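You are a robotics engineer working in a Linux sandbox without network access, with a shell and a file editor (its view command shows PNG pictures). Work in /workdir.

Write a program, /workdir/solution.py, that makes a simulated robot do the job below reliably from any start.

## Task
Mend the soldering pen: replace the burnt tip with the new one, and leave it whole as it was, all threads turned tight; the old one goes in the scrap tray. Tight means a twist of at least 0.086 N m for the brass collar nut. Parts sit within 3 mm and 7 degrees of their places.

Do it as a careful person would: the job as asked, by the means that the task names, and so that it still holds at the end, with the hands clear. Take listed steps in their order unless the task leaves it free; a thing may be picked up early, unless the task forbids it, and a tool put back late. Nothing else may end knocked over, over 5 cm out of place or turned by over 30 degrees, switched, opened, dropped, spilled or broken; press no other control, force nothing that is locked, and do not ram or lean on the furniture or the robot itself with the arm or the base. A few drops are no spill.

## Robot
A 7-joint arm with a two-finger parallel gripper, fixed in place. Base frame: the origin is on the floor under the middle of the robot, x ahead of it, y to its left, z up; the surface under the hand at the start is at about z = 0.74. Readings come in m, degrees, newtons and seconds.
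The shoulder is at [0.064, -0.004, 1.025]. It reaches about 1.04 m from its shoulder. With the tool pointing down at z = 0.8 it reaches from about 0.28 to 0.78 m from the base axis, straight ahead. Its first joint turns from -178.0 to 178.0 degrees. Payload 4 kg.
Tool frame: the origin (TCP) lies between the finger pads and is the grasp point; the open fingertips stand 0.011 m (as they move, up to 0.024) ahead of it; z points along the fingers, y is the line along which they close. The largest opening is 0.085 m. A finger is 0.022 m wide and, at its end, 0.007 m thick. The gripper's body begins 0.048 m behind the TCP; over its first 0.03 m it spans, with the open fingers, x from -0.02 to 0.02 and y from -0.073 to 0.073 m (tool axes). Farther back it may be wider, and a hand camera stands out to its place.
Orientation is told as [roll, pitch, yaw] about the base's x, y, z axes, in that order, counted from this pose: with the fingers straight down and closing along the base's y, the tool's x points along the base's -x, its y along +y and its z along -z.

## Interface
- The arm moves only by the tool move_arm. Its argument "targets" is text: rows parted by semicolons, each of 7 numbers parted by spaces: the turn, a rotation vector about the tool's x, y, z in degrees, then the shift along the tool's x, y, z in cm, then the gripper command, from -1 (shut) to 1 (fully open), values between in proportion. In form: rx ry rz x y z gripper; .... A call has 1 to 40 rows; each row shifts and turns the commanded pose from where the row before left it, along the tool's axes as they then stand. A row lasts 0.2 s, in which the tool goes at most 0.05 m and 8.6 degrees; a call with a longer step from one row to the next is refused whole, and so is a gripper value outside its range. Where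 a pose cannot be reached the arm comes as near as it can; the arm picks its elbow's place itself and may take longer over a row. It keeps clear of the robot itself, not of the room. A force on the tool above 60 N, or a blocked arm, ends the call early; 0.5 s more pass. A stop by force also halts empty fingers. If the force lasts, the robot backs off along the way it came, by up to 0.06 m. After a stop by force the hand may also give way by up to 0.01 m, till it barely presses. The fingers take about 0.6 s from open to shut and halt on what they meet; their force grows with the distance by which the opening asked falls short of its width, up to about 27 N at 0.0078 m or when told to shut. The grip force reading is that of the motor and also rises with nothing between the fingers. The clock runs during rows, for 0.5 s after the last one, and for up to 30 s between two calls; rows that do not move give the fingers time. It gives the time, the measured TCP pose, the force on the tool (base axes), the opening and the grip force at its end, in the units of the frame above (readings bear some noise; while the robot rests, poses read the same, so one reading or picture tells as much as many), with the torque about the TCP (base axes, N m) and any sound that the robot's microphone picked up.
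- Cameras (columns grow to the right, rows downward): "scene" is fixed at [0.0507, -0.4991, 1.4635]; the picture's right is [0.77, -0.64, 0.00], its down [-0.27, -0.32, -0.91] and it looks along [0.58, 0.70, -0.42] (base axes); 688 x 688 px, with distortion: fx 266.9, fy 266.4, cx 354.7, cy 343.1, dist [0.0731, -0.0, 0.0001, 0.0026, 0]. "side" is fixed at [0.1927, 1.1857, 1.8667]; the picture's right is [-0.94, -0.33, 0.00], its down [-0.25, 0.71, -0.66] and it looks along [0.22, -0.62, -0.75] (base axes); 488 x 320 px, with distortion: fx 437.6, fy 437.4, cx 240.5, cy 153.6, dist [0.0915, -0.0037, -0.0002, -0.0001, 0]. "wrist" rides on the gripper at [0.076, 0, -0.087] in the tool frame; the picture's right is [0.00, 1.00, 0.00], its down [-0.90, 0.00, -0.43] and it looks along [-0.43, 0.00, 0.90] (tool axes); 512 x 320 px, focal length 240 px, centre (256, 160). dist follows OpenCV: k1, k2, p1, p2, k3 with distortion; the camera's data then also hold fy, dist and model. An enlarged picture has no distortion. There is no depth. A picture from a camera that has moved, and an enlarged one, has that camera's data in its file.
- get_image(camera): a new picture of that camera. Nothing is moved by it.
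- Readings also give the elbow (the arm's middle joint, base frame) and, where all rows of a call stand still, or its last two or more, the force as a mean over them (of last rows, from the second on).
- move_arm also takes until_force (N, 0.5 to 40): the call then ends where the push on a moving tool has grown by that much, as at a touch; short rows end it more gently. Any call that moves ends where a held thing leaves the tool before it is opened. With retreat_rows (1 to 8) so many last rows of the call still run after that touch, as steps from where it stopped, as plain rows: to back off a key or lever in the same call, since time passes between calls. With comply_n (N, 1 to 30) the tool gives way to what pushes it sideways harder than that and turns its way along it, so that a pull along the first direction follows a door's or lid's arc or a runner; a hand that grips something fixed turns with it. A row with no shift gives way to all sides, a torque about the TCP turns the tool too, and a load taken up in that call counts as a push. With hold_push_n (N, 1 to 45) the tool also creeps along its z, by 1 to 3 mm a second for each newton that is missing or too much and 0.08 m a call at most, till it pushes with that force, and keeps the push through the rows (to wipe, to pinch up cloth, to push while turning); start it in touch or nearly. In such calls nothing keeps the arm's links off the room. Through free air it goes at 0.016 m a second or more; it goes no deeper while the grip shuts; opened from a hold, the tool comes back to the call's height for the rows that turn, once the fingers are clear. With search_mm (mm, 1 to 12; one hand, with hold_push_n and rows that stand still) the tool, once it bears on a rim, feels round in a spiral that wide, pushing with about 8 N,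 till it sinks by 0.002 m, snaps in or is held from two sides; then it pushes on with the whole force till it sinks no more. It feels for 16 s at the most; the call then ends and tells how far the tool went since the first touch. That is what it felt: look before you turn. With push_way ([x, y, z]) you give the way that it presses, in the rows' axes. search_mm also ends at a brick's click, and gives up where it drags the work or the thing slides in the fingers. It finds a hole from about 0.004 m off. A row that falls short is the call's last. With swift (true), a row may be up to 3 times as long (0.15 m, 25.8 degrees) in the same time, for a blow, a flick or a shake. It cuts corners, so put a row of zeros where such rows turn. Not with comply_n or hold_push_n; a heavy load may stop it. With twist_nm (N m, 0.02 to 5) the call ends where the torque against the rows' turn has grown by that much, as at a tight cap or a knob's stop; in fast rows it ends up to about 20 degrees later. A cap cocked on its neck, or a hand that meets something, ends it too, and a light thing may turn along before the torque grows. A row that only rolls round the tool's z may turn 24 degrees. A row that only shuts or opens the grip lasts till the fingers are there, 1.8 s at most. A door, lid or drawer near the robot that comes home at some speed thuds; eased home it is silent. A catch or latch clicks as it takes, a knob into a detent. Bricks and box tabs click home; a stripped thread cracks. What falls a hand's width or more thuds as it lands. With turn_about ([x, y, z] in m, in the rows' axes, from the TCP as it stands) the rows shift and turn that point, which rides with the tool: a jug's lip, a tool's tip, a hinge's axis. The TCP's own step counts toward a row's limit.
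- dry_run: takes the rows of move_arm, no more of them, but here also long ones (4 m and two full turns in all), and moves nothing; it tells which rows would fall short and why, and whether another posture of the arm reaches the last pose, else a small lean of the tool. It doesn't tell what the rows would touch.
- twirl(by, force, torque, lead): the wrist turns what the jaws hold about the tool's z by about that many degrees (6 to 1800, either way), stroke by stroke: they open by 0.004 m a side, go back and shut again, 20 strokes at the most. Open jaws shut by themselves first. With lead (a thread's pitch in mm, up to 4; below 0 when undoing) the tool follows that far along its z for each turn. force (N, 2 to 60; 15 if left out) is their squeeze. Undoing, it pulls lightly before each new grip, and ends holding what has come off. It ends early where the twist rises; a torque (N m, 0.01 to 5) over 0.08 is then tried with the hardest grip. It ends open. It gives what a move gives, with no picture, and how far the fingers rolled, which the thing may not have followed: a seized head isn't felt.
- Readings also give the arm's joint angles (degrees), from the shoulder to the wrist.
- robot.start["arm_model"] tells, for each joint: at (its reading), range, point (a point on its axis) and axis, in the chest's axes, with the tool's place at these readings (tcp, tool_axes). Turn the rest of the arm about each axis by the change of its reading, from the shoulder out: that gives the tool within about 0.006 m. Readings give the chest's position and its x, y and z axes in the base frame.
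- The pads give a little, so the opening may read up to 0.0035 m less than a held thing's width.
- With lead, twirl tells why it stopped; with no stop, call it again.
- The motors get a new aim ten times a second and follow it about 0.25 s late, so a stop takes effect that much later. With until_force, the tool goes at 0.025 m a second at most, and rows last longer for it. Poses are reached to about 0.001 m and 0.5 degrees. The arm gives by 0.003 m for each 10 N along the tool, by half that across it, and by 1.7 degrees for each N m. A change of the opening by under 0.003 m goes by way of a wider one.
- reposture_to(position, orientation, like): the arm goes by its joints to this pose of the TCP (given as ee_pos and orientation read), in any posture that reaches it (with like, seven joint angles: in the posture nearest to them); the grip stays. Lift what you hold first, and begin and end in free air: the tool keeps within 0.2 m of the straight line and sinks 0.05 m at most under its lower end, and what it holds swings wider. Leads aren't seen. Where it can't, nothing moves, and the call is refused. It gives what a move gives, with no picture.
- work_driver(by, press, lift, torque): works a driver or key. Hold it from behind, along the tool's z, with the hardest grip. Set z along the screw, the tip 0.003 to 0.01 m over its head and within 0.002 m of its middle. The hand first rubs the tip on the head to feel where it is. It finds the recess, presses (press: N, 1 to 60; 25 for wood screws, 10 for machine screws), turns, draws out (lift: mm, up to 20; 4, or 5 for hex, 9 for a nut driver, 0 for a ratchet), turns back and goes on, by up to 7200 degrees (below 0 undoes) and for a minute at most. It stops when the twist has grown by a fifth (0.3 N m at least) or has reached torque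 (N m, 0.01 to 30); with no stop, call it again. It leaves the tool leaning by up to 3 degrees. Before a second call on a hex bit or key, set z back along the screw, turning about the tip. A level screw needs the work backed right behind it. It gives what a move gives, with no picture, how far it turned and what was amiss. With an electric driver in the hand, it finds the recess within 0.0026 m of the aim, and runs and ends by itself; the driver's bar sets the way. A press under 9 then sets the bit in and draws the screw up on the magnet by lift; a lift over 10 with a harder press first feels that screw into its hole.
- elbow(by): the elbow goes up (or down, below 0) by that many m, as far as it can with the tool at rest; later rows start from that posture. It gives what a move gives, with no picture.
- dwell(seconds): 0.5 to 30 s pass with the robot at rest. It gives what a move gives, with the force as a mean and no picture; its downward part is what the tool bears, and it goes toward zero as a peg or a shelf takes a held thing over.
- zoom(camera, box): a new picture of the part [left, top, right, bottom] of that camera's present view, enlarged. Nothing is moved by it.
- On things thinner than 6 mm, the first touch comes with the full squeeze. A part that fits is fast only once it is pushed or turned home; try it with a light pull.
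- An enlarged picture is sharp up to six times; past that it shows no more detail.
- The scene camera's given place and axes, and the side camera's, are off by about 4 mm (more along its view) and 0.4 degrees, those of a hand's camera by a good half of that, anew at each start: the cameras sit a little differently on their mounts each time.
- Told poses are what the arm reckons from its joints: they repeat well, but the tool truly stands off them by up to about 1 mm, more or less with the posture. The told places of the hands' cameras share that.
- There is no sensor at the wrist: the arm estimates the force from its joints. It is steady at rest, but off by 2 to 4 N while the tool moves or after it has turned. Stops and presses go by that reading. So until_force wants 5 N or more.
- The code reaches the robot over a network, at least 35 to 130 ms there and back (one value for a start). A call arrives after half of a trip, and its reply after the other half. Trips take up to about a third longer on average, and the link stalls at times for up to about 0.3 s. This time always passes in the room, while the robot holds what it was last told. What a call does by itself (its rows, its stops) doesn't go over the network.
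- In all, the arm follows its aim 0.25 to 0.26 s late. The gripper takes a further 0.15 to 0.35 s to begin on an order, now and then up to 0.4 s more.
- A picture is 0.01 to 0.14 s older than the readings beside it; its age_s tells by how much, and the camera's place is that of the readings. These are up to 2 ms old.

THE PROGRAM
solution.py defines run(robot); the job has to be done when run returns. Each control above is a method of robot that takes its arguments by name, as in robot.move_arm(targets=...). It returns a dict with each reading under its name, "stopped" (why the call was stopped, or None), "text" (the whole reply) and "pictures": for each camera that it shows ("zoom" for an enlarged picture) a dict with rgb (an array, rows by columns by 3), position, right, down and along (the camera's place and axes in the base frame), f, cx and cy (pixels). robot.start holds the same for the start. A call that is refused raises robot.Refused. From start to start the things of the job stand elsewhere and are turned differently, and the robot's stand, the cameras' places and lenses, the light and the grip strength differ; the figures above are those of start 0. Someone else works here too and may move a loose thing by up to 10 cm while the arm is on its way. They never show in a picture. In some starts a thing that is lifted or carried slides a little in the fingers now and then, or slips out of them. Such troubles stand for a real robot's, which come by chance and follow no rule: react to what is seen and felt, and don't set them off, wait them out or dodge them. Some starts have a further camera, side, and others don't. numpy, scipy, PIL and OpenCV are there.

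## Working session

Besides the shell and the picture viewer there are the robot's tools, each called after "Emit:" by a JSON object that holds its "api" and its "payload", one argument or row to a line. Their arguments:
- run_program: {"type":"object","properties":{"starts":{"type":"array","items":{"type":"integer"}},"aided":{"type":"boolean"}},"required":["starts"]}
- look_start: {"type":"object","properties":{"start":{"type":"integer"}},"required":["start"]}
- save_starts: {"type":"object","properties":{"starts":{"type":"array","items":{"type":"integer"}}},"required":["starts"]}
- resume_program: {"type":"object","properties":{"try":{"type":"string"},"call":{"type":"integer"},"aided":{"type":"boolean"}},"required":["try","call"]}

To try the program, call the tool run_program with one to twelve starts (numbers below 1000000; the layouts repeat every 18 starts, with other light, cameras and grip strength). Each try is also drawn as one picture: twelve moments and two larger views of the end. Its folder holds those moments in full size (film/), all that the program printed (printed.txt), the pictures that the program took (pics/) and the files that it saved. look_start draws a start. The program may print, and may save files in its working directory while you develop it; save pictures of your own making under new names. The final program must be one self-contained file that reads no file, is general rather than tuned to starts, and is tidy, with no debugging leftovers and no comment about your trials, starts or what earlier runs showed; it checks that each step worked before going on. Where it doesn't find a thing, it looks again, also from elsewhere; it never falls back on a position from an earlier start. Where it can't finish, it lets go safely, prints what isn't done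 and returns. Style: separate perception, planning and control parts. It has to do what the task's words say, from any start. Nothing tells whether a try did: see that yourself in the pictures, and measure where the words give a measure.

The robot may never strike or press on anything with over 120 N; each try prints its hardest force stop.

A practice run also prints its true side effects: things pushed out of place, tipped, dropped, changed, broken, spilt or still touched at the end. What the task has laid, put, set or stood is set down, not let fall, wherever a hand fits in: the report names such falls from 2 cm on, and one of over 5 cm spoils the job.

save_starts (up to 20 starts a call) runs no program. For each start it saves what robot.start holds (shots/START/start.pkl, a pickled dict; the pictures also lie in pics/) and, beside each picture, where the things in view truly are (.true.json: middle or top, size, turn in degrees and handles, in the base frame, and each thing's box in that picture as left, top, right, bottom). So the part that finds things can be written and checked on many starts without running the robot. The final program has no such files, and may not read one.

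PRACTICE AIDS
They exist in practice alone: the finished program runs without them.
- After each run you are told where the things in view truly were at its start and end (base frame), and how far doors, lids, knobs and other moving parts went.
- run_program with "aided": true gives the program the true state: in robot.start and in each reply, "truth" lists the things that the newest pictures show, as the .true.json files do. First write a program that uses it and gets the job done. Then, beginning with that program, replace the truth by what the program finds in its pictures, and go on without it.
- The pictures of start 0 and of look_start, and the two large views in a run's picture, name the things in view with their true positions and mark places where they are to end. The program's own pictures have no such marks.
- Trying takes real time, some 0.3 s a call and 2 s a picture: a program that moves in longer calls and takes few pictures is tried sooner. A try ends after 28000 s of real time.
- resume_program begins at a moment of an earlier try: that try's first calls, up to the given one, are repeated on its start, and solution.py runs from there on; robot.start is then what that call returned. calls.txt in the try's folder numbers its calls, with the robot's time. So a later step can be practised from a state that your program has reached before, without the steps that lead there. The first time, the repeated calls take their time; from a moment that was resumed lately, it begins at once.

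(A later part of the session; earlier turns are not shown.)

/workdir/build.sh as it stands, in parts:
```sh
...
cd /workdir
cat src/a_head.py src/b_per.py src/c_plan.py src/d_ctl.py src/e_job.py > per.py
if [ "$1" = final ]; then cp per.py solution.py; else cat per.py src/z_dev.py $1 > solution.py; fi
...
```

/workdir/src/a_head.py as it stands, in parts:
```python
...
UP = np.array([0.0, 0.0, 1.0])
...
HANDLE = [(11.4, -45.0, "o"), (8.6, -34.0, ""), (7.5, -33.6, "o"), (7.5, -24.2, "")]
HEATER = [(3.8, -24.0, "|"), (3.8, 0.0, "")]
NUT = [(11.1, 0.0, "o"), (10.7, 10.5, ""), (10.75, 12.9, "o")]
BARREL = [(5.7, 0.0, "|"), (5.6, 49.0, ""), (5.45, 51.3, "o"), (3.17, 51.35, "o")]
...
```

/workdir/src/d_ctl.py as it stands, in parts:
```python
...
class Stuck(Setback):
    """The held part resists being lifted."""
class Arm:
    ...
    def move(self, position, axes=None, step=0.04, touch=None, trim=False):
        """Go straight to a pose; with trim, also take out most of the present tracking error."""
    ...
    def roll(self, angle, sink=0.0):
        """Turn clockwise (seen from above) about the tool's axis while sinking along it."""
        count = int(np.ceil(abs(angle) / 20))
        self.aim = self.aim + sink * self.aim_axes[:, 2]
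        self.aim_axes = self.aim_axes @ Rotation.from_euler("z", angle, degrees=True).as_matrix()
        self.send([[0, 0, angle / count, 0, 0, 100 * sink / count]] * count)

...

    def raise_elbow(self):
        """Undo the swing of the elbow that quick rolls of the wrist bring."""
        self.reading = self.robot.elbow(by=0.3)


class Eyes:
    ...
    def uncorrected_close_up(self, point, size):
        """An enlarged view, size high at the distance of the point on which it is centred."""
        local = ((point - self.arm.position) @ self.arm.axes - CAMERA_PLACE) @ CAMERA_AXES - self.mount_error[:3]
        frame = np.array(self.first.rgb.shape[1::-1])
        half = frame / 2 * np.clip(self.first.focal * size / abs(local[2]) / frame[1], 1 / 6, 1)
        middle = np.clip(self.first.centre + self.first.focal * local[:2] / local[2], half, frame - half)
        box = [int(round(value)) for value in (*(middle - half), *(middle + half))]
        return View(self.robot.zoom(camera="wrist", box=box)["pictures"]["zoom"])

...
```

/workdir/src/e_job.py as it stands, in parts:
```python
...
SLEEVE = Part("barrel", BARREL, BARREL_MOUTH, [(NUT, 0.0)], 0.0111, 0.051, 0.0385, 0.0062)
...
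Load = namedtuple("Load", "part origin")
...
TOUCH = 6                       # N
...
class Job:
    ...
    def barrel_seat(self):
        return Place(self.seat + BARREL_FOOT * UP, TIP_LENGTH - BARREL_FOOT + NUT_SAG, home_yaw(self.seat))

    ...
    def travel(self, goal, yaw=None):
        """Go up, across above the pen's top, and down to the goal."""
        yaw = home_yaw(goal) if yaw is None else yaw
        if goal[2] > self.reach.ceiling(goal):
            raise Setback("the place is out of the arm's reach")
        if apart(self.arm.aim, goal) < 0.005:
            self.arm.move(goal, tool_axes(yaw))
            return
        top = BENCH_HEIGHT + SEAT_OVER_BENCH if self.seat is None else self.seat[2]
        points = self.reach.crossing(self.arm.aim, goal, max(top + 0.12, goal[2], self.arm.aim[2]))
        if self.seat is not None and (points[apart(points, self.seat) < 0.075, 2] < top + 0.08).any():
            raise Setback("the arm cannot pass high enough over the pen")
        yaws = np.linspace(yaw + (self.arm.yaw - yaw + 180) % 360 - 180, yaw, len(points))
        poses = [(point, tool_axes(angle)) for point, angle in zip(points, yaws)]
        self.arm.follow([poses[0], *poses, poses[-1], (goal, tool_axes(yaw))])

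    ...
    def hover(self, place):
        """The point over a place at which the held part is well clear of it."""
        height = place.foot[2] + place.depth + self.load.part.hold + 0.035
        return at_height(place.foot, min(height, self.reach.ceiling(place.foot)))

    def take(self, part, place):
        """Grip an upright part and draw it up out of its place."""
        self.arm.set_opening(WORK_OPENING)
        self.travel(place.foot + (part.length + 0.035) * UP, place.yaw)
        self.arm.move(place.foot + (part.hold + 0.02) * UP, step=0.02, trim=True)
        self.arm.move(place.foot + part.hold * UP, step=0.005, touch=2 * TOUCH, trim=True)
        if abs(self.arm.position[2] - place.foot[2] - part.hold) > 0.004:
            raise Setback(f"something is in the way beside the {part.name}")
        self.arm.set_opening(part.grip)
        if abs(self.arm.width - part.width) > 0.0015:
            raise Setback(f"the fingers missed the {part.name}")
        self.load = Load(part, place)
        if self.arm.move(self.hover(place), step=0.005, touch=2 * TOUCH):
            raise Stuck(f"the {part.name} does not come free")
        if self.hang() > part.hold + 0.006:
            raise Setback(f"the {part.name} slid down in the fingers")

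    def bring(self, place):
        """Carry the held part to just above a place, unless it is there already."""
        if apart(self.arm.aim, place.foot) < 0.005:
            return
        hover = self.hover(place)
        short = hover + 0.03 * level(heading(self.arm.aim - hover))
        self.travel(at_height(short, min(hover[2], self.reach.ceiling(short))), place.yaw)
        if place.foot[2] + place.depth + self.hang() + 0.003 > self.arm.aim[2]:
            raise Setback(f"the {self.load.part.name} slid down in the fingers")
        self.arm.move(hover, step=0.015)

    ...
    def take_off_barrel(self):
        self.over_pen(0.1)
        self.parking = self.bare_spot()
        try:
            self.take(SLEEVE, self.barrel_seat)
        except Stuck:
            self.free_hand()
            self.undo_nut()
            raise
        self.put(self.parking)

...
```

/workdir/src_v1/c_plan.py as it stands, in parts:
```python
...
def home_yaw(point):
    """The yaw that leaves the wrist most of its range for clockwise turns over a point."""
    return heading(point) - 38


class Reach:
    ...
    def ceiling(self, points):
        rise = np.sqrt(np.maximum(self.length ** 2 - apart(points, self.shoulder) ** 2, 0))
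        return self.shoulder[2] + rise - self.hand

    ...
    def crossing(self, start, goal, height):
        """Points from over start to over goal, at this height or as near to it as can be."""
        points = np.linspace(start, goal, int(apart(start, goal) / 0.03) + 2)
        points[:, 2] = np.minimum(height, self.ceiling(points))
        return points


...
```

```bash
cd /workdir && cp -r src src_v2 && python3 - <<'E'
import re
def sub(f,a,b):
    s=open(f).read(); assert s.count(a)==1,(f,a,s.count(a)); open(f,'w').write(s.replace(a,b))
sub('src/a_head.py','HEATER = [(3.8, -24.0, "|"), (3.8, 0.0, "")]\n','')
sub('src/c_plan.py','''"""Points from over start to over goal, at this height or as near to it as can be."""''','''"""Points from over start to over goal, no lower than this height as far as the arm reaches."""''')
sub('src/c_plan.py','points[:, 2] = np.minimum(height, self.ceiling(points))','points[:, 2] = np.maximum(points[:, 2], np.minimum(height, self.ceiling(points)))')
sub('src/e_job.py','max(top + 0.12, goal[2], self.arm.aim[2]))','top + 0.12)')
sub('src/d_ctl.py','''    def raise_elbow(self):''','''    def settle(self):
        self.reading = self.robot.dwell(seconds=0.5)

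    def raise_elbow(self):''')
sub('src/d_ctl.py','''        local = ((point - self.arm.position)''','''        self.arm.settle()
        local = ((point - self.arm.position)''')
sub('src/e_job.py','''        self.load = Load(part, place)
        if self.arm.move(self.hover(place), step=0.005, touch=2 * TOUCH):
            raise Stuck(f"the {part.name} does not come free")
''','''        self.load = Load(part, place)
        if not self.work_free() or self.arm.move(self.hover(place), step=0.005, touch=2 * TOUCH):
            raise Stuck(f"the {part.name} does not come free")
''')
sub('src/e_job.py','''    def bring(self, place):''','''    def work_free(self):
        """Lift the held part a little, twisting it anticlockwise under a light pull wherever it sticks.

        The undone nut settles into the start of its thread when it is let go, and so holds the barrel.
        """
        free = self.arm.aim + 0.015 * UP
        for _ in range(4):
            if not self.arm.move(free, step=0.003, touch=TOUCH):
                return True
            self.arm.move(self.arm.aim + 0.0015 * UP)
            self.arm.roll(-25)
        return False

    def bring(self, place):''')
sub('src/e_job.py','''self.take(SLEEVE, self.barrel_seat)''','''self.take(SLEEVE, self.barrel_seat._replace(yaw=home_yaw(self.seat) - 90))''')
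E
./build.sh
```

```text
1094 solution.py
```

Emit:
{"api": "run_program", "payload": {
  "starts": [4,14,15,16,18,19,20,21,23,24,26,31],
  "aided": true
}}

```text
start 4: the program ran to its end; ended at 443 s after 311 calls; force stops 0; side effects: none; picture: runs/019_start4/film.png
truly, at the start (base frame, m): new tip middle [0.352, 0.4, 0.772], turned -80.0 degrees; steel barrel middle [0.45, 0.3, 0.902], turned -90.0 degrees; brass collar nut middle [0.45, 0.3, 0.875], turned -90.0 degrees; burnt tip middle [0.45, 0.3, 0.922], turned -90.0 degrees; scrap top [0.369, 0.194, 0.744], turned -107.0 degrees; wooden tip rest middle [0.421, 0.411, 0.751], turned -80.0 degrees; scrap tray middle [0.369, 0.194, 0.749], turned -107.0 degrees
truly, at the end (base frame, m): new tip middle [0.451, 0.3, 0.922], turned -91.0 degrees; steel barrel middle [0.45, 0.3, 0.902], turned -11.0 degrees; brass collar nut middle [0.45, 0.3, 0.875], turned 162.0 degrees; burnt tip middle [0.365, 0.202, 0.748], turned -111.0 degrees; scrap top [0.369, 0.194, 0.744], turned -107.0 degrees; scrap tray middle [0.369, 0.194, 0.749], turned -107.0 degrees; wooden tip rest middle [0.421, 0.411, 0.751], turned -80.0 degrees; blue patch plug middle [0.332, -0.016, 0.746], turned 0.0 degrees; red patch plug middle [0.426, -0.013, 0.746], turned 0.0 degrees
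end t 443.2 calls 311

start 14: the program ran to its end; ended at 448 s after 309 calls; force stops 0; side effects: none; picture: runs/019_start14/film.png
truly, at the start (base frame, m): new tip middle [0.429, 0.544, 0.772], turned -103.0 degrees; steel barrel middle [0.55, 0.4, 0.902], turned -90.0 degrees; brass collar nut middle [0.55, 0.4, 0.875], turned -90.0 degrees; scrap top [0.466, 0.292, 0.744], turned -124.0 degrees; scrap tray middle [0.466, 0.292, 0.749], turned -124.0 degrees
truly, at the end (base frame, m): new tip middle [0.551, 0.4, 0.922], turned -123.0 degrees; steel barrel middle [0.551, 0.4, 0.902], turned 1.0 degrees; brass collar nut middle [0.55, 0.4, 0.875], turned 173.0 degrees; burnt tip middle [0.457, 0.292, 0.748], turned -96.0 degrees; scrap top [0.467, 0.293, 0.744], turned -124.0 degrees; scrap tray middle [0.467, 0.293, 0.749], turned -124.0 degrees; wooden tip rest middle [0.497, 0.528, 0.751], turned -103.0 degrees; blue patch plug middle [0.432, 0.084, 0.746], turned 0.0 degrees; tip leaflet middle [0.773, 0.37, 0.873], turned -96.0 degrees; red patch plug middle [0.526, 0.087, 0.746], turned 0.0 degrees; yellow patch plug middle [0.385, 0.074, 0.746], turned 0.0 degrees
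end t 447.9 calls 309

start 15: the program ran to its end; ended at 457 s after 316 calls; force stops 0; side effects: none; picture: runs/019_start15/film.png
truly, at the start (base frame, m): new tip middle [0.347, 0.499, 0.772], turned -81.0 degrees; steel barrel middle [0.45, 0.4, 0.902], turned -90.0 degrees; brass collar nut middle [0.45, 0.4, 0.875], turned -90.0 degrees; burnt tip middle [0.45, 0.4, 0.922], turned -90.0 degrees; scrap top [0.458, 0.283, 0.744], turned -70.0 degrees; blue patch plug middle [0.332, 0.084, 0.746], turned 0.0 degrees; yellow patch plug middle [0.285, 0.074, 0.746], turned 0.0 degrees; red patch plug middle [0.426, 0.087, 0.746], turned 0.0 degrees
truly, at the end (base frame, m): new tip middle [0.45, 0.4, 0.922], turned -80.0 degrees; steel barrel middle [0.45, 0.399, 0.902], turned -19.0 degrees; brass collar nut middle [0.45, 0.4, 0.875], turned 170.0 degrees; burnt tip middle [0.447, 0.286, 0.748], turned -107.0 degrees; scrap top [0.457, 0.282, 0.744], turned -70.0 degrees; scrap tray middle [0.457, 0.282, 0.749], turned -70.0 degrees; wooden tip rest middle [0.416, 0.51, 0.751], turned -81.0 degrees; blue patch plug middle [0.332, 0.084, 0.746], turned 0.0 degrees; red patch plug middle [0.426, 0.087, 0.746], turned 0.0 degrees; tip leaflet middle [0.694, 0.397, 0.873], turned -86.0 degrees; yellow patch plug middle [0.285, 0.074, 0.746], turned 0.0 degrees
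end t 457.2 calls 316

start 16: the program ran to its end; ended at 510 s after 354 calls; force stops 0; side effects: none; picture: runs/019_start16/film.png
truly, at the start (base frame, m): new tip middle [0.453, 0.428, 0.772], turned -105.0 degrees; steel barrel middle [0.6, 0.3, 0.902], turned -90.0 degrees; brass collar nut middle [0.6, 0.3, 0.875], turned -90.0 degrees; scrap top [0.516, 0.176, 0.744], turned -118.0 degrees
truly, at the end (base frame, m): new tip middle [0.6, 0.299, 0.922], turned -122.0 degrees; steel barrel middle [0.6, 0.3, 0.902], turned 10.0 degrees; brass collar nut middle [0.6, 0.3, 0.875], turned -169.0 degrees; burnt tip middle [0.51, 0.181, 0.748], turned -126.0 degrees; scrap top [0.516, 0.175, 0.744], turned -118.0 degrees; scrap tray middle [0.516, 0.175, 0.749], turned -118.0 degrees; wooden tip rest middle [0.521, 0.41, 0.751], turned -105.0 degrees; blue patch plug middle [0.482, -0.016, 0.746], turned 0.0 degrees; red patch plug middle [0.576, -0.013, 0.746], turned 0.0 degrees; yellow patch plug middle [0.435, -0.026, 0.746], turned 0.0 degrees
Setback while trying to take off the barrel: the barrel slid down in the fingers.
end t 509.9 calls 354

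start 18: the program ran to its end; ended at 456 s after 314 calls; force stops 0; side effects: none; picture: runs/019_start18/film.png
truly, at the start (base frame, m): new tip middle [0.461, 0.588, 0.772], turned -84.0 degrees; steel barrel middle [0.5, 0.45, 0.902], turned -90.0 degrees; brass collar nut middle [0.5, 0.45, 0.875], turned -90.0 degrees; burnt tip middle [0.5, 0.45, 0.922], turned -90.0 degrees; scrap top [0.395, 0.442, 0.744], turned -178.0 degrees; blue patch plug middle [0.382, 0.134, 0.746], turned 0.0 degrees; red patch plug middle [0.476, 0.137, 0.746], turned 0.0 degrees; yellow patch plug middle [0.335, 0.124, 0.746], turned 0.0 degrees; white patch plug middle [0.429, -0.016, 0.744], turned 0.0 degrees
truly, at the end (base frame, m): new tip middle [0.5, 0.45, 0.922], turned -106.0 degrees; steel barrel middle [0.501, 0.45, 0.902], turned -19.0 degrees; brass collar nut middle [0.5, 0.45, 0.875], turned 39.0 degrees; burnt tip middle [0.388, 0.433, 0.748], turned -72.0 degrees; scrap top [0.395, 0.442, 0.744], turned -178.0 degrees; scrap tray middle [0.395, 0.442, 0.749], turned -178.0 degrees; blue patch plug middle [0.382, 0.134, 0.746], turned 0.0 degrees; red patch plug middle [0.476, 0.137, 0.746], turned 0.0 degrees; yellow patch plug middle [0.335, 0.124, 0.746], turned 0.0 degrees; wooden tip rest middle [0.531, 0.595, 0.751], turned -85.0 degrees
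end t 456.1 calls 314

start 19: the program ran to its end; ended at 474 s after 334 calls; force stops 0; side effects: none; picture: runs/019_start19/film.png
truly, at the start (base frame, m): new tip middle [0.308, 0.626, 0.772], turned -100.0 degrees; steel barrel middle [0.45, 0.45, 0.902], turned -90.0 degrees; brass collar nut middle [0.45, 0.45, 0.875], turned -90.0 degrees; burnt tip middle [0.45, 0.45, 0.922], turned -90.0 degrees; scrap top [0.416, 0.284, 0.744], turned -115.0 degrees; blue patch plug middle [0.332, 0.134, 0.746], turned 0.0 degrees; red patch plug middle [0.426, 0.137, 0.746], turned 0.0 degrees; yellow patch plug middle [0.285, 0.124, 0.746], turned 0.0 degrees; white patch plug middle [0.379, -0.016, 0.744], turned 0.0 degrees; blue patch lead middle [0.332, -0.035, 0.743]; red patch lead middle [0.426, -0.035, 0.743]; black patch plug middle [0.473, -0.013, 0.746], turned 0.0 degrees; scrap tray middle [0.416, 0.284, 0.749], turned -115.0 degrees
truly, at the end (base frame, m): new tip middle [0.45, 0.45, 0.922], turned -114.0 degrees; steel barrel middle [0.45, 0.45, 0.902], turned 2.0 degrees; brass collar nut middle [0.45, 0.45, 0.875], turned 34.0 degrees; burnt tip middle [0.405, 0.292, 0.748], turned -106.0 degrees; scrap top [0.416, 0.284, 0.744], turned -115.0 degrees; scrap tray middle [0.416, 0.284, 0.749], turned -115.0 degrees; blue patch plug middle [0.332, 0.134, 0.746], turned 0.0 degrees; red patch plug middle [0.426, 0.137, 0.746], turned 0.0 degrees; yellow patch plug middle [0.285, 0.124, 0.746], turned 0.0 degrees; wooden tip rest middle [0.377, 0.613, 0.751], turned -100.0 degrees; tip leaflet middle [0.711, 0.438, 0.873], turned -93.0 degrees
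end t 474.4 calls 334

start 20: the program ran to its end; ended at 476 s after 321 calls; force stops 0; side effects: none; picture: runs/019_start20/film.png
truly, at the start (base frame, m): new tip middle [0.504, 0.52, 0.772], turned -109.0 degrees; steel barrel middle [0.55, 0.4, 0.902], turned -90.0 degrees; brass collar nut middle [0.55, 0.4, 0.875], turned -90.0 degrees; burnt tip middle [0.55, 0.4, 0.922], turned -90.0 degrees; scrap top [0.513, 0.235, 0.744], turned -126.0 degrees
truly, at the end (base frame, m): new tip middle [0.55, 0.4, 0.922], turned -112.0 degrees; steel barrel middle [0.549, 0.4, 0.902], turned 3.0 degrees; brass collar nut middle [0.55, 0.4, 0.875], turned 95.0 degrees; burnt tip middle [0.506, 0.236, 0.748], turned -97.0 degrees; scrap top [0.513, 0.235, 0.744], turned -126.0 degrees; scrap tray middle [0.513, 0.235, 0.749], turned -126.0 degrees; wooden tip rest middle [0.57, 0.497, 0.751], turned -109.0 degrees; blue patch plug middle [0.432, 0.084, 0.746], turned 0.0 degrees; red patch plug middle [0.526, 0.087, 0.746], turned 0.0 degrees; yellow patch plug middle [0.385, 0.074, 0.746], turned 0.0 degrees
end t 476.1 calls 321

start 21: the program ran to its end; ended at 520 s after 356 calls; force stops 0; side effects: none; picture: runs/019_start21/film.png
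truly, at the start (base frame, m): new tip middle [0.382, 0.323, 0.772], turned -67.0 degrees; steel barrel middle [0.5, 0.25, 0.902], turned -90.0 degrees; brass collar nut middle [0.5, 0.25, 0.875], turned -90.0 degrees; burnt tip middle [0.5, 0.25, 0.922], turned -90.0 degrees; scrap top [0.476, 0.098, 0.744], turned -99.0 degrees
truly, at the end (base frame, m): new tip middle [0.5, 0.25, 0.922], turned -55.0 degrees; steel barrel middle [0.5, 0.25, 0.902], turned 11.0 degrees; brass collar nut middle [0.5, 0.25, 0.875], turned -90.0 degrees; burnt tip middle [0.47, 0.108, 0.748], turned -127.0 degrees; scrap top [0.476, 0.098, 0.744], turned -99.0 degrees; scrap tray middle [0.476, 0.098, 0.749], turned -99.0 degrees; wooden tip rest middle [0.446, 0.35, 0.751], turned -67.0 degrees; tip leaflet middle [0.74, 0.229, 0.873], turned -100.0 degrees; blue patch plug middle [0.382, -0.066, 0.746], turned 0.0 degrees; red patch plug middle [0.476, -0.063, 0.746], turned 0.0 degrees
Setback while trying to take off the barrel: the barrel does not come free.
end t 519.8 calls 356

start 23: the program ran to its end; ended at 468 s after 313 calls; force stops 0; side effects: none; picture: runs/019_start23/film.png
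truly, at the start (base frame, m): new tip middle [0.34, 0.476, 0.772], turned -119.0 degrees; steel barrel middle [0.45, 0.3, 0.902], turned -90.0 degrees; brass collar nut middle [0.45, 0.3, 0.875], turned -90.0 degrees; scrap top [0.396, 0.116, 0.744], turned -57.0 degrees
truly, at the end (base frame, m): new tip middle [0.45, 0.3, 0.922], turned -130.0 degrees; steel barrel middle [0.45, 0.3, 0.902], turned -1.0 degrees; brass collar nut middle [0.45, 0.3, 0.875], turned 151.0 degrees; burnt tip middle [0.386, 0.123, 0.748], turned -113.0 degrees; scrap top [0.396, 0.116, 0.744], turned -57.0 degrees; scrap tray middle [0.396, 0.116, 0.749], turned -57.0 degrees; wooden tip rest middle [0.401, 0.442, 0.751], turned -119.0 degrees; blue patch plug middle [0.332, -0.016, 0.746], turned 0.0 degrees; red patch plug middle [0.426, -0.013, 0.746], turned 0.0 degrees
end t 467.5 calls 313

start 24: the program ran to its end; ended at 514 s after 336 calls; force stops 0; side effects: none; picture: runs/019_start24/film.png
truly, at the start (base frame, m): new tip middle [0.465, 0.458, 0.772], turned -71.0 degrees; steel barrel middle [0.6, 0.4, 0.902], turned -90.0 degrees; brass collar nut middle [0.6, 0.4, 0.875], turned -90.0 degrees; scrap top [0.582, 0.227, 0.744], turned -71.0 degrees
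truly, at the end (base frame, m): new tip middle [0.6, 0.4, 0.922], turned -80.0 degrees; steel barrel middle [0.6, 0.4, 0.902], turned 1.0 degrees; brass collar nut middle [0.6, 0.4, 0.875], turned 146.0 degrees; burnt tip middle [0.571, 0.233, 0.748], turned -113.0 degrees; scrap top [0.581, 0.225, 0.744], turned -71.0 degrees; scrap tray middle [0.581, 0.225, 0.749], turned -71.0 degrees; wooden tip rest middle [0.531, 0.48, 0.751], turned -71.0 degrees; blue patch plug middle [0.482, 0.084, 0.746], turned 0.0 degrees; yellow patch plug middle [0.435, 0.074, 0.746], turned 0.0 degrees; red patch plug middle [0.576, 0.087, 0.746], turned 0.0 degrees
end t 514.1 calls 336

start 26: the program ran to its end; ended at 468 s after 311 calls; force stops 0; side effects: none; picture: runs/019_start26/film.png
truly, at the start (base frame, m): new tip middle [0.38, 0.578, 0.772], turned -111.0 degrees; steel barrel middle [0.5, 0.4, 0.902], turned -90.0 degrees; brass collar nut middle [0.5, 0.4, 0.875], turned -90.0 degrees; scrap top [0.494, 0.228, 0.744], turned -75.0 degrees
truly, at the end (base frame, m): new tip middle [0.5, 0.4, 0.922], turned -129.0 degrees; steel barrel middle [0.5, 0.4, 0.902], turned -4.0 degrees; brass collar nut middle [0.5, 0.4, 0.875], turned 62.0 degrees; burnt tip middle [0.488, 0.234, 0.748], turned -113.0 degrees; scrap top [0.494, 0.228, 0.744], turned -75.0 degrees; scrap tray middle [0.494, 0.228, 0.749], turned -75.0 degrees; blue patch plug middle [0.382, 0.084, 0.746], turned 0.0 degrees; wooden tip rest middle [0.445, 0.552, 0.751], turned -112.0 degrees; red patch plug middle [0.476, 0.087, 0.746], turned 0.0 degrees; yellow patch plug middle [0.335, 0.074, 0.746], turned 0.0 degrees
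end t 467.9 calls 311

start 31: the program ran to its end; ended at 446 s after 316 calls; force stops 0; side effects: none; picture: runs/019_start31/film.png
truly, at the start (base frame, m): new tip middle [0.326, 0.449, 0.772], turned -97.0 degrees; steel barrel middle [0.45, 0.3, 0.902], turned -90.0 degrees; brass collar nut middle [0.45, 0.3, 0.875], turned -90.0 degrees; burnt tip middle [0.45, 0.3, 0.922], turned -90.0 degrees; scrap top [0.352, 0.212, 0.744], turned -78.0 degrees; red patch plug middle [0.426, -0.013, 0.746], turned 0.0 degrees; blue patch plug middle [0.332, -0.016, 0.746], turned 0.0 degrees; scrap tray middle [0.352, 0.212, 0.749], turned -78.0 degrees; yellow patch plug middle [0.285, -0.026, 0.746], turned 0.0 degrees
truly, at the end (base frame, m): new tip middle [0.45, 0.3, 0.922], turned -97.0 degrees; steel barrel middle [0.45, 0.3, 0.902], turned 1.0 degrees; brass collar nut middle [0.45, 0.3, 0.875], turned 82.0 degrees; burnt tip middle [0.343, 0.214, 0.748], turned -108.0 degrees; scrap top [0.353, 0.211, 0.744], turned -78.0 degrees; scrap tray middle [0.353, 0.211, 0.749], turned -78.0 degrees; wooden tip rest middle [0.395, 0.44, 0.751], turned -97.0 degrees; blue patch plug middle [0.332, -0.016, 0.746], turned 0.0 degrees; red patch plug middle [0.426, -0.013, 0.746], turned 0.0 degrees
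end t 445.7 calls 316
```

```bash
cd /workdir && for s in 16 21; do grep -n "## take_off_barrel" -B12 -A48 runs/019_start$s/log.txt | head -90 | cut -c1-250; echo; done
```

```text
108-92 move 151.5 [0.6004, 0.2993, 0.9014] [0.2, -0.1, -11.5] F [-1.1, -1.8, -1.1] 0.07 w 0.0343 0.1 [-66, 54, 112]     | nut ([0.6, 0.3, 0.881], -46.0, 0)
109-93 move 154.2 [0.5997, 0.2993, 0.902] [0.0, 0.1, 178.9] F [2.2, -2.0, -2.1] -0.08 w 0.0343 0.0 [59, -46, -5]    
110-94 move 155.0 [0.6005, 0.2997, 0.9002] [0.1, 0.0, 179.0] F [2.9, -2.4, -2.3] 0.0 w 0.0343 0.0 [58, -46, -5]    
111-95 move 156.2 [0.6005, 0.2997, 0.9003] [0.1, 0.0, 179.0] F [2.6, -2.6, -2.2] 0.02 w 0.0216 25.6 [58, -46, -5]     | nut ([0.6, 0.3, 0.882], -46.0, 1)
112-96 move 158.9 [0.6001, 0.2993, 0.9011] [0.2, -0.1, -11.0] F [-2.1, -0.1, 0.7] -0.06 w 0.0211 25.6 [-66, 54, 112]     | nut ([0.6, 0.3, 0.882], 130.0, 0)
113-## nut_lifts_freely 
114-97 move 160.4 [0.6006, 0.2995, 0.9065] [0.1, -0.2, -11.2] F [-0.3, 1.0, -1.8] -0.01 w 0.0211 26.0 [-66, 54, 112] 6    | nut ([0.601, 0.3, 0.888], 130.0, 0)
115-98 move 162.3 [0.6, 0.2999, 0.9003] [0.0, 0.0, -11.2] F [-2.4, -0.6, -4.2] 0.15 w 0.0211 25.8 [-66, 54, 112]     | nut ([0.6, 0.3, 0.881], 131.0, 0)
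116-## leave_nut 
117-99 move 163.7 [0.6012, 0.2998, 0.9022] [0.0, 0.0, -11.2] F [0.8, 0.9, -1.4] 0.19 w 0.0343 0.1 [-65, 54, 113]    
118-100 move 165.4 [0.6005, 0.2995, 0.9799] [0.0, 0.0, -11.2] F [0.1, 1.2, -0.8] 0.02 w 0.0343 0.2 [-66, 51, 117]    
119-101 elbo 168.2 [0.6004, 0.2995, 0.9799] [0.0, -0.1, -11.2] F [-1.0, -0.6, -1.3] 0.08 w 0.0343 0.0 [-5, 4, 138]   {'out of reach, approached as far as the arm can': 'row 1'} 
120:## take_off_barrel 
121-102 move 169.0 [0.6007, 0.2994, 0.9995] [0.0, -0.1, -11.2] F [0.7, 1.4, -2.3] 0.1 w 0.0343 0.0 [-5, 4, 138]    
122-## bare_spot 
123-## search bare spot on the bench [0.6004 0.2994 0.9001] 
124-103 get_image  
125-## bare_spot_in 
126-   > choose_parking [0.4834 0.0624 0.7401]
127-   > clear_yaw -30.640424481282288
128-## take barrel Place(foot=array([0.6004, 0.2994, 0.8761]), depth=0.07600000000000001, yaw=np.float64(-101.49451635911629)) 
129-104 move 172.8 [0.6007, 0.2988, 0.9626] [0.0, -0.1, -101.4] F [3.0, 0.3, -2.8] 0.11 w 0.0343 0.0 [15, -11, 55]    
130-105 move 173.8 [0.6009, 0.3002, 0.9344] [0.0, -0.1, -101.4] F [2.2, -1.5, -3.1] 0.3 w 0.0343 0.3 [14, -11, 56]    
131-106 move 175.1 [0.5998, 0.2996, 0.9144] [-0.1, -0.2, -101.4] F [-1.4, 1.0, 1.2] -0.04 w 0.0343 0.0 [14, -11, 56] 12   
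132-107 move 177.2 [0.5999, 0.2996, 0.9143] [-0.2, 0.3, -101.4] F [-0.8, 0.4, 1.3] -0.07 w 0.0112 15.8 [14, -11, 56]    
133-## work_free 
134-108 move 179.3 [0.6005, 0.2994, 0.9294] [0.0, 0.1, -101.5] F [0.0, -0.3, -0.7] -0.2 w 0.0103 14.6 [14, -10, 56] 6    | bar ([0.6, 0.299, 0.907], -79.0, 1) | old ([0.6, 0.299, 0.922], -90.0, 0)
135-109 move 183.8 [0.6002, 0.2991, 1.025] [-0.1, 0.1, -101.5] F [1.2, 0.8, 0.3] 0.12 w 0.0103 15.0 [13, -10, 54] 12    | bar ([0.6, 0.299, 1.001], -79.0, 0) | nut ([0.6, 0.3, 0.975], 131.0, 0) | old ([0.6, 0.299, 0.922], -89.0, 0)
136-## hang 
137-110 dwel 184.9 [0.6004, 0.299, 1.0254] [0.0, 0.1, -101.5] F [1.1, 0.5, 0.4] 0.1 w 0.0103 15.0 [13, -10, 54]     | bar ([0.6, 0.299, 1.002], -79.0, 0) | nut ([0.6, 0.3, 0.976], 131.0, 0)
138-111 zoom [159, 147, 352, 268] 
139-   > measure_hang ((0.0493982636069048), (0.9021392742633111))
140-!! take Setback('the barrel slid down in the fingers')
141-!! take_off_barrel Setback('the barrel slid down in the fingers')
142-## free_hand 
143-## put Place(foot=array([0.6004, 0.2994, 0.8761]), depth=0.07600000000000001, yaw=np.float64(-101.49451635911629)) 
144-## bring Place(foot=array([0.6004, 0.2994, 0.8761]), depth=0.07600000000000001, yaw=np.float64(-101.49451635911629)) 
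145-## lower Place(foot=array([0.6004, 0.2994, 0.8761]), depth=0.07600000000000001, yaw=np.float64(-101.49451635911629)) 
146-## hang 
147-112 dwel 186.1 [0.6004, 0.299, 1.0253] [0.0, 0.1, -101.5] F [1.1, 0.7, 0.4] 0.1 w 0.0103 15.0 [13, -10, 54]    
148-113 zoom [159, 147, 353, 269] 
149-   > measure_hang ((0.04939124113761085), (0.9210262286763329))
150-114 move 187.7 [0.6003, 0.2996, 1.0074] [-0.1, 0.1, -101.4] F [-1.4, 0.6, -0.4] -0.09 w 0.0103 14.9 [13, -10, 54] 12    | bar ([0.6, 0.3, 0.984], -79.0, 0) | nut ([0.601, 0.3, 0.958], 131.0, 0)
151-115 move 188.4 [0.6004, 0.2994, 1.0063] [0.0, 0.1, -101.5] F [-0.8, 0.3, -0.2] 0.06 w 0.0103 15.0 [13, -10, 54]     | bar ([0.6, 0.3, 0.983], -79.0, 0) | nut ([0.601, 0.3, 0.957], 131.0, 0)
152-116 move 193.7 [0.6007, 0.2993, 0.925] [0.0, 0.1, -101.5] F [-1.0, 0.1, -0.5] 0.01 w 0.0103 15.5 [14, -11, 56] 6 stopped in row 22: the force on the tool changed by as much    | bar ([0.601, 0.3, 0.902], -79.0, 0) | nut ([0.6, 0.3, 0.881], 130.0,
153-## hang 
154-117 dwel 194.8 [0.6008, 0.2993, 0.925] [0.0, 0.1, -101.5] F [-0.7, 0.2, -0.7] 0.01 w 0.0103 15.0 [14, -11, 56]    
155-118 zoom [159, 147, 353, 269] 
156-   > measure_hang ((0.04937802215273945), (0.6458580813518547))
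157-119 move 196.1 [0.6008, 0.2993, 0.925] [0.0, 0.1, -101.5] F [-0.5, -0.3, -0.5] -0.01 w 0.0341 0.1 [14, -11, 56]     | old ([0.6, 0.299, 0.922], -89.0, 0)
158-120 move 197.6 [0.5996, 0.2991, 0.9772] [0.0, 0.1, -101.5] F [0.4, -0.2, -0.7] -0.13 w 0.0341 0.0 [14, -10, 55]    
159-## sight barrel [0.6004 0.2994 0.8761] 0.003 
160-121 dwel 198.7 [0.5996, 0.2992, 0.9768] [0.0, 0.1, -101.5] F [0.2, 0.2, -0.6] -0.09 w 0.0341 0.0 [14, -10, 55]    
161-122 zoom [199, 119, 315, 191] 
162-   > locate_upright (([0.6008, 0.299 , 0.8761]), (0.7493825242069382))
163:## take_off_barrel 
164-123 move 201.7 [0.5997, 0.2994, 1.0002] [0.0, -0.1, -11.6] F [-1.2, 2.0, 1.0] -0.34 w 0.0341 0.0 [-4, 3, 138]    
165-## bare_spot 
166-## search bare spot on the bench [0.6004 0.2994 0.9001] 
167-124 get_image  
168-## bare_spot_in 
169-   > choose_parking [0.4804 0.0624 0.7401]
170-   > clear_yaw -30.594977993560832
171-## take barrel Place(foot=array([0.6004, 0.2994, 0.8761]), depth=0.07600000000000001, yaw=np.float64(-101.49451635911629)) 
172-125 move 204.8 [0.5998, 0.2994, 0.9616] [-0.2, -0.3, -101.5] F [-0.8, 0.6, -0.5] 0.02 w 0.0341 0.2 [14, -10, 55]    
173-126 move 205.7 [0.6, 0.2996, 0.9342] [-0.2, -0.2, -101.3] F [0.4, 0.0, -0.2] -0.11 w 0.0341 0.2 [14, -10, 55]    
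174-127 move 207.1 [0.6007, 0.2998, 0.9143] [0.2, 0.3, -101.4] F [0.5, 0.0, -1.6] -0.05 w 0.0341 0.0 [13, -10, 56] 12   
175-128 move 208.2 [0.6006, 0.2989, 0.9146] [0.2, 0.3, -101.4] F [0.1, -0.7, -0.5] -0.05 w 0.0103 15.0 [13, -10, 56]    
176-## work_free 
177-129 move 210.0 [0.6006, 0.2991, 0.9211] [0.0, 0.2, -101.3] F [0.2, 0.9, -0.1] 0.09 w 0.0103 14.1 [13, -10, 56] 6 stopped in row 5: the force on the tool changed by as much a   | bar ([0.601, 0.3, 0.908], -79.0, 0) | nut ([0.6, 0.3, 0.882], 130.0,
178-130 move 210.7 [0.6005, 0.2991, 0.9216] [0.0, 0.2, -101.3] F [-0.2, 0.8, 0.0] 0.07 w 0.0103 14.9 [13, -10, 56]     | bar ([0.6, 0.3, 0.909], -79.0, 0)
179-131 move 211.7 [0.6009, 0.2994, 0.922] [0.1, 0.2, -76.6] F [-0.3, 0.8, 0.8] 0.04 w 0.0103 14.4 [7, -6, 78]     | bar ([0.6, 0.3, 0.909], -54.0, 0) | nut ([0.6, 0.3, 0.883], 155.0, 0) | old ([0.601, 0.3, 0.922], -89.0, 1)
180-132 move 212.8 [0.6009, 0.2992, 0.9292] [0.1, 0.2, -76.8] F [0.3, 0.1, -2.5] -0.26 w 0.0103 14.4 [7, -6, 78] 6    | bar ([0.601, 0.3, 0.916], -55.0, 0) | nut ([0.6, 0.3, 0.89], 155.0, 0)
181-133 move 217.4 [0.6003, 0.2993, 1.0254] [0.1, 0.2, -76.8] F [-0.1, -1.1, 0.5] 0.06 w 0.0103 14.6 [7, -5, 76] 12    | bar ([0.6, 0.3, 1.012], -55.0, 0) | nut ([0.6, 0.3, 0.986], 155.0, 0)
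182-## hang 
183-134 dwel 218.5 [0.6002, 0.2993, 1.0252] [0.1, 0.2, -76.8] F [0.0, -0.7, 0.1] 0.11 w 0.0103 15.2 [7, -5, 76]    
184-135 zoom [159, 148, 353, 269] 
185-   > measure_hang ((0.03962703232172278), (0.8938623911854855))
186-## put Place(foot=array([0.4804, 0.0624, 0.7401]), depth=0.007, yaw=np.float64(-30.594977993560832)) 
187-## bring Place(foot=array([0.4804, 0.0624, 0.7401]), depth=0.007, yaw=np.float64(-30.594977993560832)) 
188-136 move 222.3 [0.493, 0.0899, 0.8201] [0.1, 0.0, -30.7] F [-0.4, 0.5, 1.2] 0.22 w 0.0103 14.1 [-1, 1, 137]     | bar ([0.492, 0.09, 0.807], -9.0, 0) | nut ([0.492, 0.09, 0.781], -159.0, 1)
189-## hang 
190-137 dwel 223.4 [0.493, 0.0899, 0.8205] [0.2, -0.1, -30.7] F [-0.4, 0.3, 1.0] 0.18 w 0.0103 14.9 [-1, 1, 137]    
191-138 zoom [159, 147, 352, 268] 
192-   > measure_hang ((0.03964588204585176), (0.9039445504433992))
193-139 move 224.5 [0.4796, 0.0623, 0.8197] [0.3, -0.1, -30.8] F [-0.5, 0.8, 0.5] 0.31 w 0.0103 14.4 [-2, 1, 140]     | bar ([0.479, 0.063, 0.807], -9.0, 0) | nut ([0.479, 0.062, 0.78], -159.0, 1)
194-## lower Place(foot=array([0.4804, 0.0624, 0.7401]), depth=0.007, yaw=np.float64(-30.594977993560832)) 
195-## hang 
196-140 dwel 225.6 [0.4798, 0.0626, 0.8197] [0.2, -0.1, -30.8] F [-0.9, 0.7, 0.5] 0.29 w 0.0103 14.8 [-2, 2, 140]    
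197-141 zoom [158, 147, 352, 268] 

108-92 move 150.6 [0.4992, 0.2494, 0.9006] [-0.1, -0.1, -11.4] F [0.2, 0.0, 0.8] 0.09 w 0.034 0.0 [-58, 42, 106]    
109-93 move 153.2 [0.499, 0.2496, 0.901] [0.2, -0.1, -167.6] F [0.4, 0.9, -0.8] 0.42 w 0.034 0.1 [59, -39, 15]    
110-94 move 154.1 [0.4991, 0.2499, 0.8995] [0.2, -0.1, -167.7] F [0.4, 1.0, -0.3] 0.5 w 0.034 0.0 [58, -39, 15]    
111-95 move 155.3 [0.4991, 0.2499, 0.8995] [0.2, -0.1, -167.6] F [0.3, 1.0, -0.3] 0.5 w 0.0207 30.8 [58, -39, 15]    
112-96 move 157.7 [0.5002, 0.2493, 0.9011] [0.0, 0.0, -11.2] F [0.6, 1.7, 1.4] 0.06 w 0.0207 31.1 [-58, 42, 106]     | nut ([0.5, 0.25, 0.882], 26.0, 0)
113-## nut_lifts_freely 
114-97 move 159.4 [0.4989, 0.2492, 0.9053] [-0.2, 0.2, -11.4] F [-0.1, 0.7, -1.1] -0.14 w 0.0207 31.1 [-58, 41, 107] 6    | bar ([0.499, 0.25, 0.902], -92.0, 0) | nut ([0.499, 0.25, 0.887], 26.0, 1) | old ([0.5, 0.25, 0.922], -90.0, 1)
115-98 move 160.6 [0.4995, 0.2497, 0.9002] [-0.1, 0.2, -11.4] F [0.7, 0.0, 0.2] 0.15 w 0.0207 30.6 [-58, 41, 106]     | nut ([0.5, 0.25, 0.881], 26.0, 0)
116-## leave_nut 
117-99 move 161.6 [0.4995, 0.2497, 0.9001] [-0.1, 0.2, -11.4] F [0.4, -0.3, -1.2] 0.11 w 0.034 0.0 [-58, 41, 106]    
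118-100 move 162.8 [0.4995, 0.2494, 0.9796] [0.0, 0.2, -11.4] F [-0.7, -0.4, -1.0] -0.11 w 0.034 0.0 [-60, 37, 111]    
119-101 elbo 164.8 [0.4993, 0.2495, 0.9793] [-0.1, 0.2, -11.4] F [0.0, -0.3, -1.3] -0.06 w 0.034 0.0 [-27, 14, 128]   {'out of reach, approached as far as the arm can': 'row 1'} 
120:## take_off_barrel 
121-102 move 165.7 [0.4998, 0.2495, 0.9995] [-0.1, 0.2, -11.4] F [0.6, -0.4, -2.7] -0.16 w 0.034 0.1 [-27, 14, 128]    
122-## bare_spot 
123-## search bare spot on the bench [0.4994 0.2497 0.8995] 
124-103 get_image  
125-## bare_spot_in 
126-   > choose_parking [0.4004 0.2347 0.7395]
127-   > clear_yaw -7.621954861758272
128-## take barrel Place(foot=array([0.4994, 0.2497, 0.8755]), depth=0.07600000000000001, yaw=np.float64(-101.43413607538207)) 
129-104 move 168.9 [0.5001, 0.2495, 0.9606] [-0.3, -0.1, -101.4] F [0.4, -0.3, -1.7] 0.33 w 0.034 0.2 [-4, 2, 47]    
130-105 move 169.9 [0.4989, 0.2495, 0.9338] [-0.2, -0.1, -101.2] F [1.6, 0.1, -0.7] 0.18 w 0.034 0.1 [-4, 3, 47]    
131-106 move 171.3 [0.4993, 0.2498, 0.914] [0.3, -0.1, -101.8] F [-0.9, -0.6, 0.2] 0.06 w 0.0345 0.0 [-4, 3, 46] 12   
132-107 move 172.7 [0.4993, 0.2497, 0.9141] [0.3, -0.1, -101.8] F [-0.9, -0.5, -0.1] 0.02 w 0.0113 16.9 [-4, 3, 46]     | bar ([0.5, 0.25, 0.902], -92.0, 0)
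133-## work_free 
134-108 move 174.1 [0.4998, 0.2502, 0.9198] [0.3, 0.0, -101.6] F [-0.9, 0.4, -2.3] -0.11 w 0.0113 16.8 [-4, 3, 46] 6 stopped in row 4: the force on the tool changed by as much a   | bar ([0.5, 0.25, 0.908], -91.0, 0)
135-109 move 174.9 [0.4994, 0.2497, 0.9201] [0.2, -0.1, -101.7] F [-0.9, 1.0, -6.4] 0.06 w 0.0113 16.6 [-4, 3, 46]    
136-110 move 176.0 [0.4999, 0.2499, 0.9212] [0.4, -0.1, -76.4] F [-1.3, 0.9, 0.9] 0.02 w 0.0113 17.5 [-11, 7, 68]     | bar ([0.5, 0.25, 0.909], -66.0, 0) | nut ([0.5, 0.25, 0.882], 54.0, 1) | old ([0.5, 0.25, 0.922], -90.0, 0)
137-111 move 177.3 [0.4999, 0.2496, 0.9296] [0.5, 0.0, -76.5] F [1.1, -1.2, -0.6] -0.25 w 0.0103 16.3 [-11, 7, 68] 6    | bar ([0.5, 0.251, 0.902], -54.0, 0) | nut ([0.5, 0.25, 0.881], 59.0, 0) | old ([0.5, 0.25, 0.922], -90.0, 1)
138-112 move 178.8 [0.4994, 0.2493, 0.9358] [0.4, -0.1, -76.5] F [-0.9, 0.5, -1.9] 0.11 w 0.0103 18.2 [-11, 7, 68] 12 stopped in row 4: the force on the tool changed by as much a   | bar ([0.499, 0.25, 0.908], -54.0, 1) | old ([0.5, 0.25, 0.922], -89
139-!! take Stuck('the barrel does not come free')
140-## free_hand 
141-## put Place(foot=array([0.4994, 0.2497, 0.8755]), depth=0.07600000000000001, yaw=np.float64(-101.43413607538207)) 
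142-## bring Place(foot=array([0.4994, 0.2497, 0.8755]), depth=0.07600000000000001, yaw=np.float64(-101.43413607538207)) 
143-## lower Place(foot=array([0.4994, 0.2497, 0.8755]), depth=0.07600000000000001, yaw=np.float64(-101.43413607538207)) 
144-## hang 
145-113 dwel 179.9 [0.4994, 0.2493, 0.9358] [0.4, 0.0, -76.5] F [-1.2, 0.7, -1.4] 0.1 w 0.0103 17.5 [-11, 7, 68]    
146-114 zoom [164, 152, 356, 272] 
147-   > measure_hang ((0.05492661062694835), (0.6947698203065316))
148-115 move 181.6 [0.4997, 0.2497, 0.9358] [-0.2, 0.1, -101.2] F [0.9, -0.8, 0.0] 0.25 w 0.0103 18.0 [-6, 3, 47] 12    | bar ([0.5, 0.251, 0.908], -79.0, 0) | nut ([0.5, 0.25, 0.881], 58.0, 0)
149-116 move 182.4 [0.4992, 0.2495, 0.9346] [-0.1, 0.1, -101.3] F [1.2, -0.6, 0.0] 0.25 w 0.0103 17.9 [-6, 3, 47]     | bar ([0.5, 0.251, 0.907], -79.0, 0)
150-117 move 183.8 [0.4995, 0.2493, 0.9302] [-0.1, 0.0, -101.7] F [-0.9, -0.2, 0.3] 0.01 w 0.0103 18.4 [-6, 3, 46] 6 stopped in row 3: the force on the tool changed by as much a   | bar ([0.5, 0.251, 0.902], -79.0, 0)
151-## hang 
152-118 dwel 184.9 [0.4996, 0.2493, 0.9302] [-0.1, 0.0, -101.6] F [-1.0, 0.0, 0.0] -0.01 w 0.0103 17.9 [-6, 3, 46]    
153-119 zoom [164, 152, 356, 272] 
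154-   > measure_hang ((0.05485443938577318), (0.576380012775271))
155-120 move 186.6 [0.4996, 0.2493, 0.9301] [-0.1, 0.0, -101.6] F [-1.0, 0.0, 0.0] -0.01 w 0.034 0.2 [-6, 3, 46]     | bar ([0.5, 0.25, 0.902], -79.0, 0)
156-121 move 188.0 [0.4986, 0.2506, 0.9768] [-0.1, 0.1, -101.6] F [0.0, -0.6, -1.8] -0.25 w 0.034 0.0 [-6, 3, 46]    
157-## sight barrel [0.4994 0.2497 0.8755] 0.003 
158-122 dwel 189.1 [0.4985, 0.2503, 0.9761] [-0.1, 0.0, -101.6] F [-0.3, -0.1, -0.9] -0.16 w 0.034 0.1 [-6, 3, 46]    
159-123 zoom [203, 123, 318, 194] 
160-   > locate_upright (([0.4994, 0.2501, 0.8755]), (0.7969702162561443))
161-## undo_nut 
162-## nut_rise 
163-124 move 192.3 [0.4991, 0.2509, 0.9591] [-0.1, -0.4, -11.2] F [0.1, 0.2, 1.1] -0.48 w 0.034 0.1 [-28, 17, 126]    
164-125 move 193.3 [0.4989, 0.2497, 0.9191] [0.0, 0.2, -11.3] F [0.7, 0.4, 0.1] -0.47 w 0.034 0.2 [-28, 18, 125]    
165-126 move 194.7 [0.4994, 0.249, 0.8999] [-0.1, -0.2, -11.4] F [-2.4, 0.4, 0.5] 0.15 w 0.034 0.1 [-25, 18, 125] 12   
166-127 move 195.6 [0.4995, 0.2503, 0.8997] [-0.1, -0.2, -11.4] F [-2.4, 0.4, -0.5] 0.15 w 0.034 0.2 [-25, 18, 125]    
167-128 dwel 196.7 [0.4996, 0.2502, 0.8996] [-0.1, -0.2, -11.4] F [-2.4, 0.2, -0.5] 0.14 w 0.034 0.1 [-25, 18, 125]    
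168-129 zoom [194, 155, 324, 236] 
--
186-141 move 212.8 [0.5, 0.2488, 0.9001] [0.2, -0.2, -165.7] F [-1.4, -0.7, -0.3] 0.45 w 0.034 0.0 [64, -43, 20]    
187-142 move 214.1 [0.4999, 0.2495, 0.9004] [0.1, -0.1, -165.6] F [-1.9, 1.0, 0.0] 0.49 w 0.0216 31.1 [64, -43, 20]     | nut ([0.5, 0.25, 0.881], 59.0, 0)
188-143 move 216.6 [0.5002, 0.2493, 0.9008] [-0.1, -0.1, -11.0] F [-3.2, -0.7, 1.4] -0.2 w 0.0216 30.7 [-53, 38, 110]     | nut ([0.5, 0.25, 0.881], -147.0, 0)
189-## nut_lifts_freely 
190-144 move 218.2 [0.4992, 0.2489, 0.9052] [-0.1, 0.0, -11.0] F [0.4, 0.2, -1.1] 0.07 w 0.0216 30.9 [-53, 37, 110] 6    | bar ([0.5, 0.249, 0.902], -79.0, 0) | nut ([0.499, 0.249, 0.886], -147.0, 0)
191-145 move 219.5 [0.4997, 0.2495, 0.901] [0.0, -0.1, -11.0] F [3.1, 1.2, 0.4] 0.42 w 0.0216 30.9 [-52, 37, 110]     | nut ([0.5, 0.25, 0.881], -149.0, 0)
192-## leave_nut 
193-146 move 220.7 [0.4996, 0.2486, 0.9008] [0.0, -0.1, -11.0] F [1.8, 0.0, 0.0] 0.29 w 0.0345 0.1 [-52, 37, 110]    
194-147 move 222.5 [0.4996, 0.2492, 0.9795] [0.0, -0.1, -11.0] F [2.5, 0.5, 0.3] 0.08 w 0.0345 0.0 [-55, 33, 114]    
195-148 elbo 224.4 [0.4995, 0.249, 0.9788] [0.0, 0.0, -11.0] F [2.4, -1.0, -0.3] 0.25 w 0.0345 0.0 [-24, 13, 129]   {'out of reach, approached as far as the arm can': 'row 1'} 
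196-!! take_off_barrel Stuck('the barrel does not come free')
197-## free_hand 
198:## take_off_barrel 
199-149 move 225.3 [0.4991, 0.249, 0.9989] [0.1, -0.1, -11.0] F [1.8, 0.5, -0.2] 0.36 w 0.0345 0.0 [-24, 13, 130]    
200-## bare_spot 
201-## search bare spot on the bench [0.4994 0.2497 0.8995] 
202-150 get_image  
203-## bare_spot_in 
204-   > choose_parking [0.4004 0.2347 0.7395]
205-   > clear_yaw -7.621954861758272
206-## take barrel Place(foot=array([0.4994, 0.2497, 0.8755]), depth=0.07600000000000001, yaw=np.float64(-101.43413607538207)) 
207-151 move 228.6 [0.4999, 0.2486, 0.9604] [0.3, -0.2, -101.1] F [0.7, 0.2, 0.5] 0.5 w 0.0345 0.0 [-2, 1, 48]    
208-152 move 229.6 [0.4994, 0.2497, 0.9339] [-0.2, -0.1, -101.1] F [0.8, -0.7, -0.8] 0.55 w 0.0345 0.1 [-2, 1, 48]    
209-153 move 232.0 [0.4992, 0.25, 0.9146] [-0.1, 0.0, -101.6] F [-1.4, 1.3, 1.8] 0.05 w 0.0345 0.2 [-2, 1, 48] 12   
210-154 move 233.4 [0.4993, 0.25, 0.9146] [-0.1, 0.0, -101.6] F [-1.6, 1.1, 1.4] 0.05 w 0.0103 17.8 [-2, 1, 48]     | bar ([0.499, 0.25, 0.902], -79.0, 0)
211-## work_free 
212-155 move 234.9 [0.4994, 0.25, 0.9205] [-0.1, 0.0, -101.6] F [1.5, 1.1, -1.1] -0.19 w 0.0103 17.8 [-2, 1, 48] 6 stopped in row 4: the force on the tool changed by as much a   | bar ([0.5, 0.249, 0.908], -79.0, 0) | nut ([0.5, 0.25, 0.882], -150.0,
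213-156 move 235.7 [0.4994, 0.25, 0.9217] [-0.1, 0.0, -101.6] F [1.8, 1.2, -1.5] -0.21 w 0.0103 17.9 [-2, 1, 48]     | bar ([0.5, 0.249, 0.909], -79.0, 0) | nut ([0.5, 0.25, 0.883], -150.0, 0)
```

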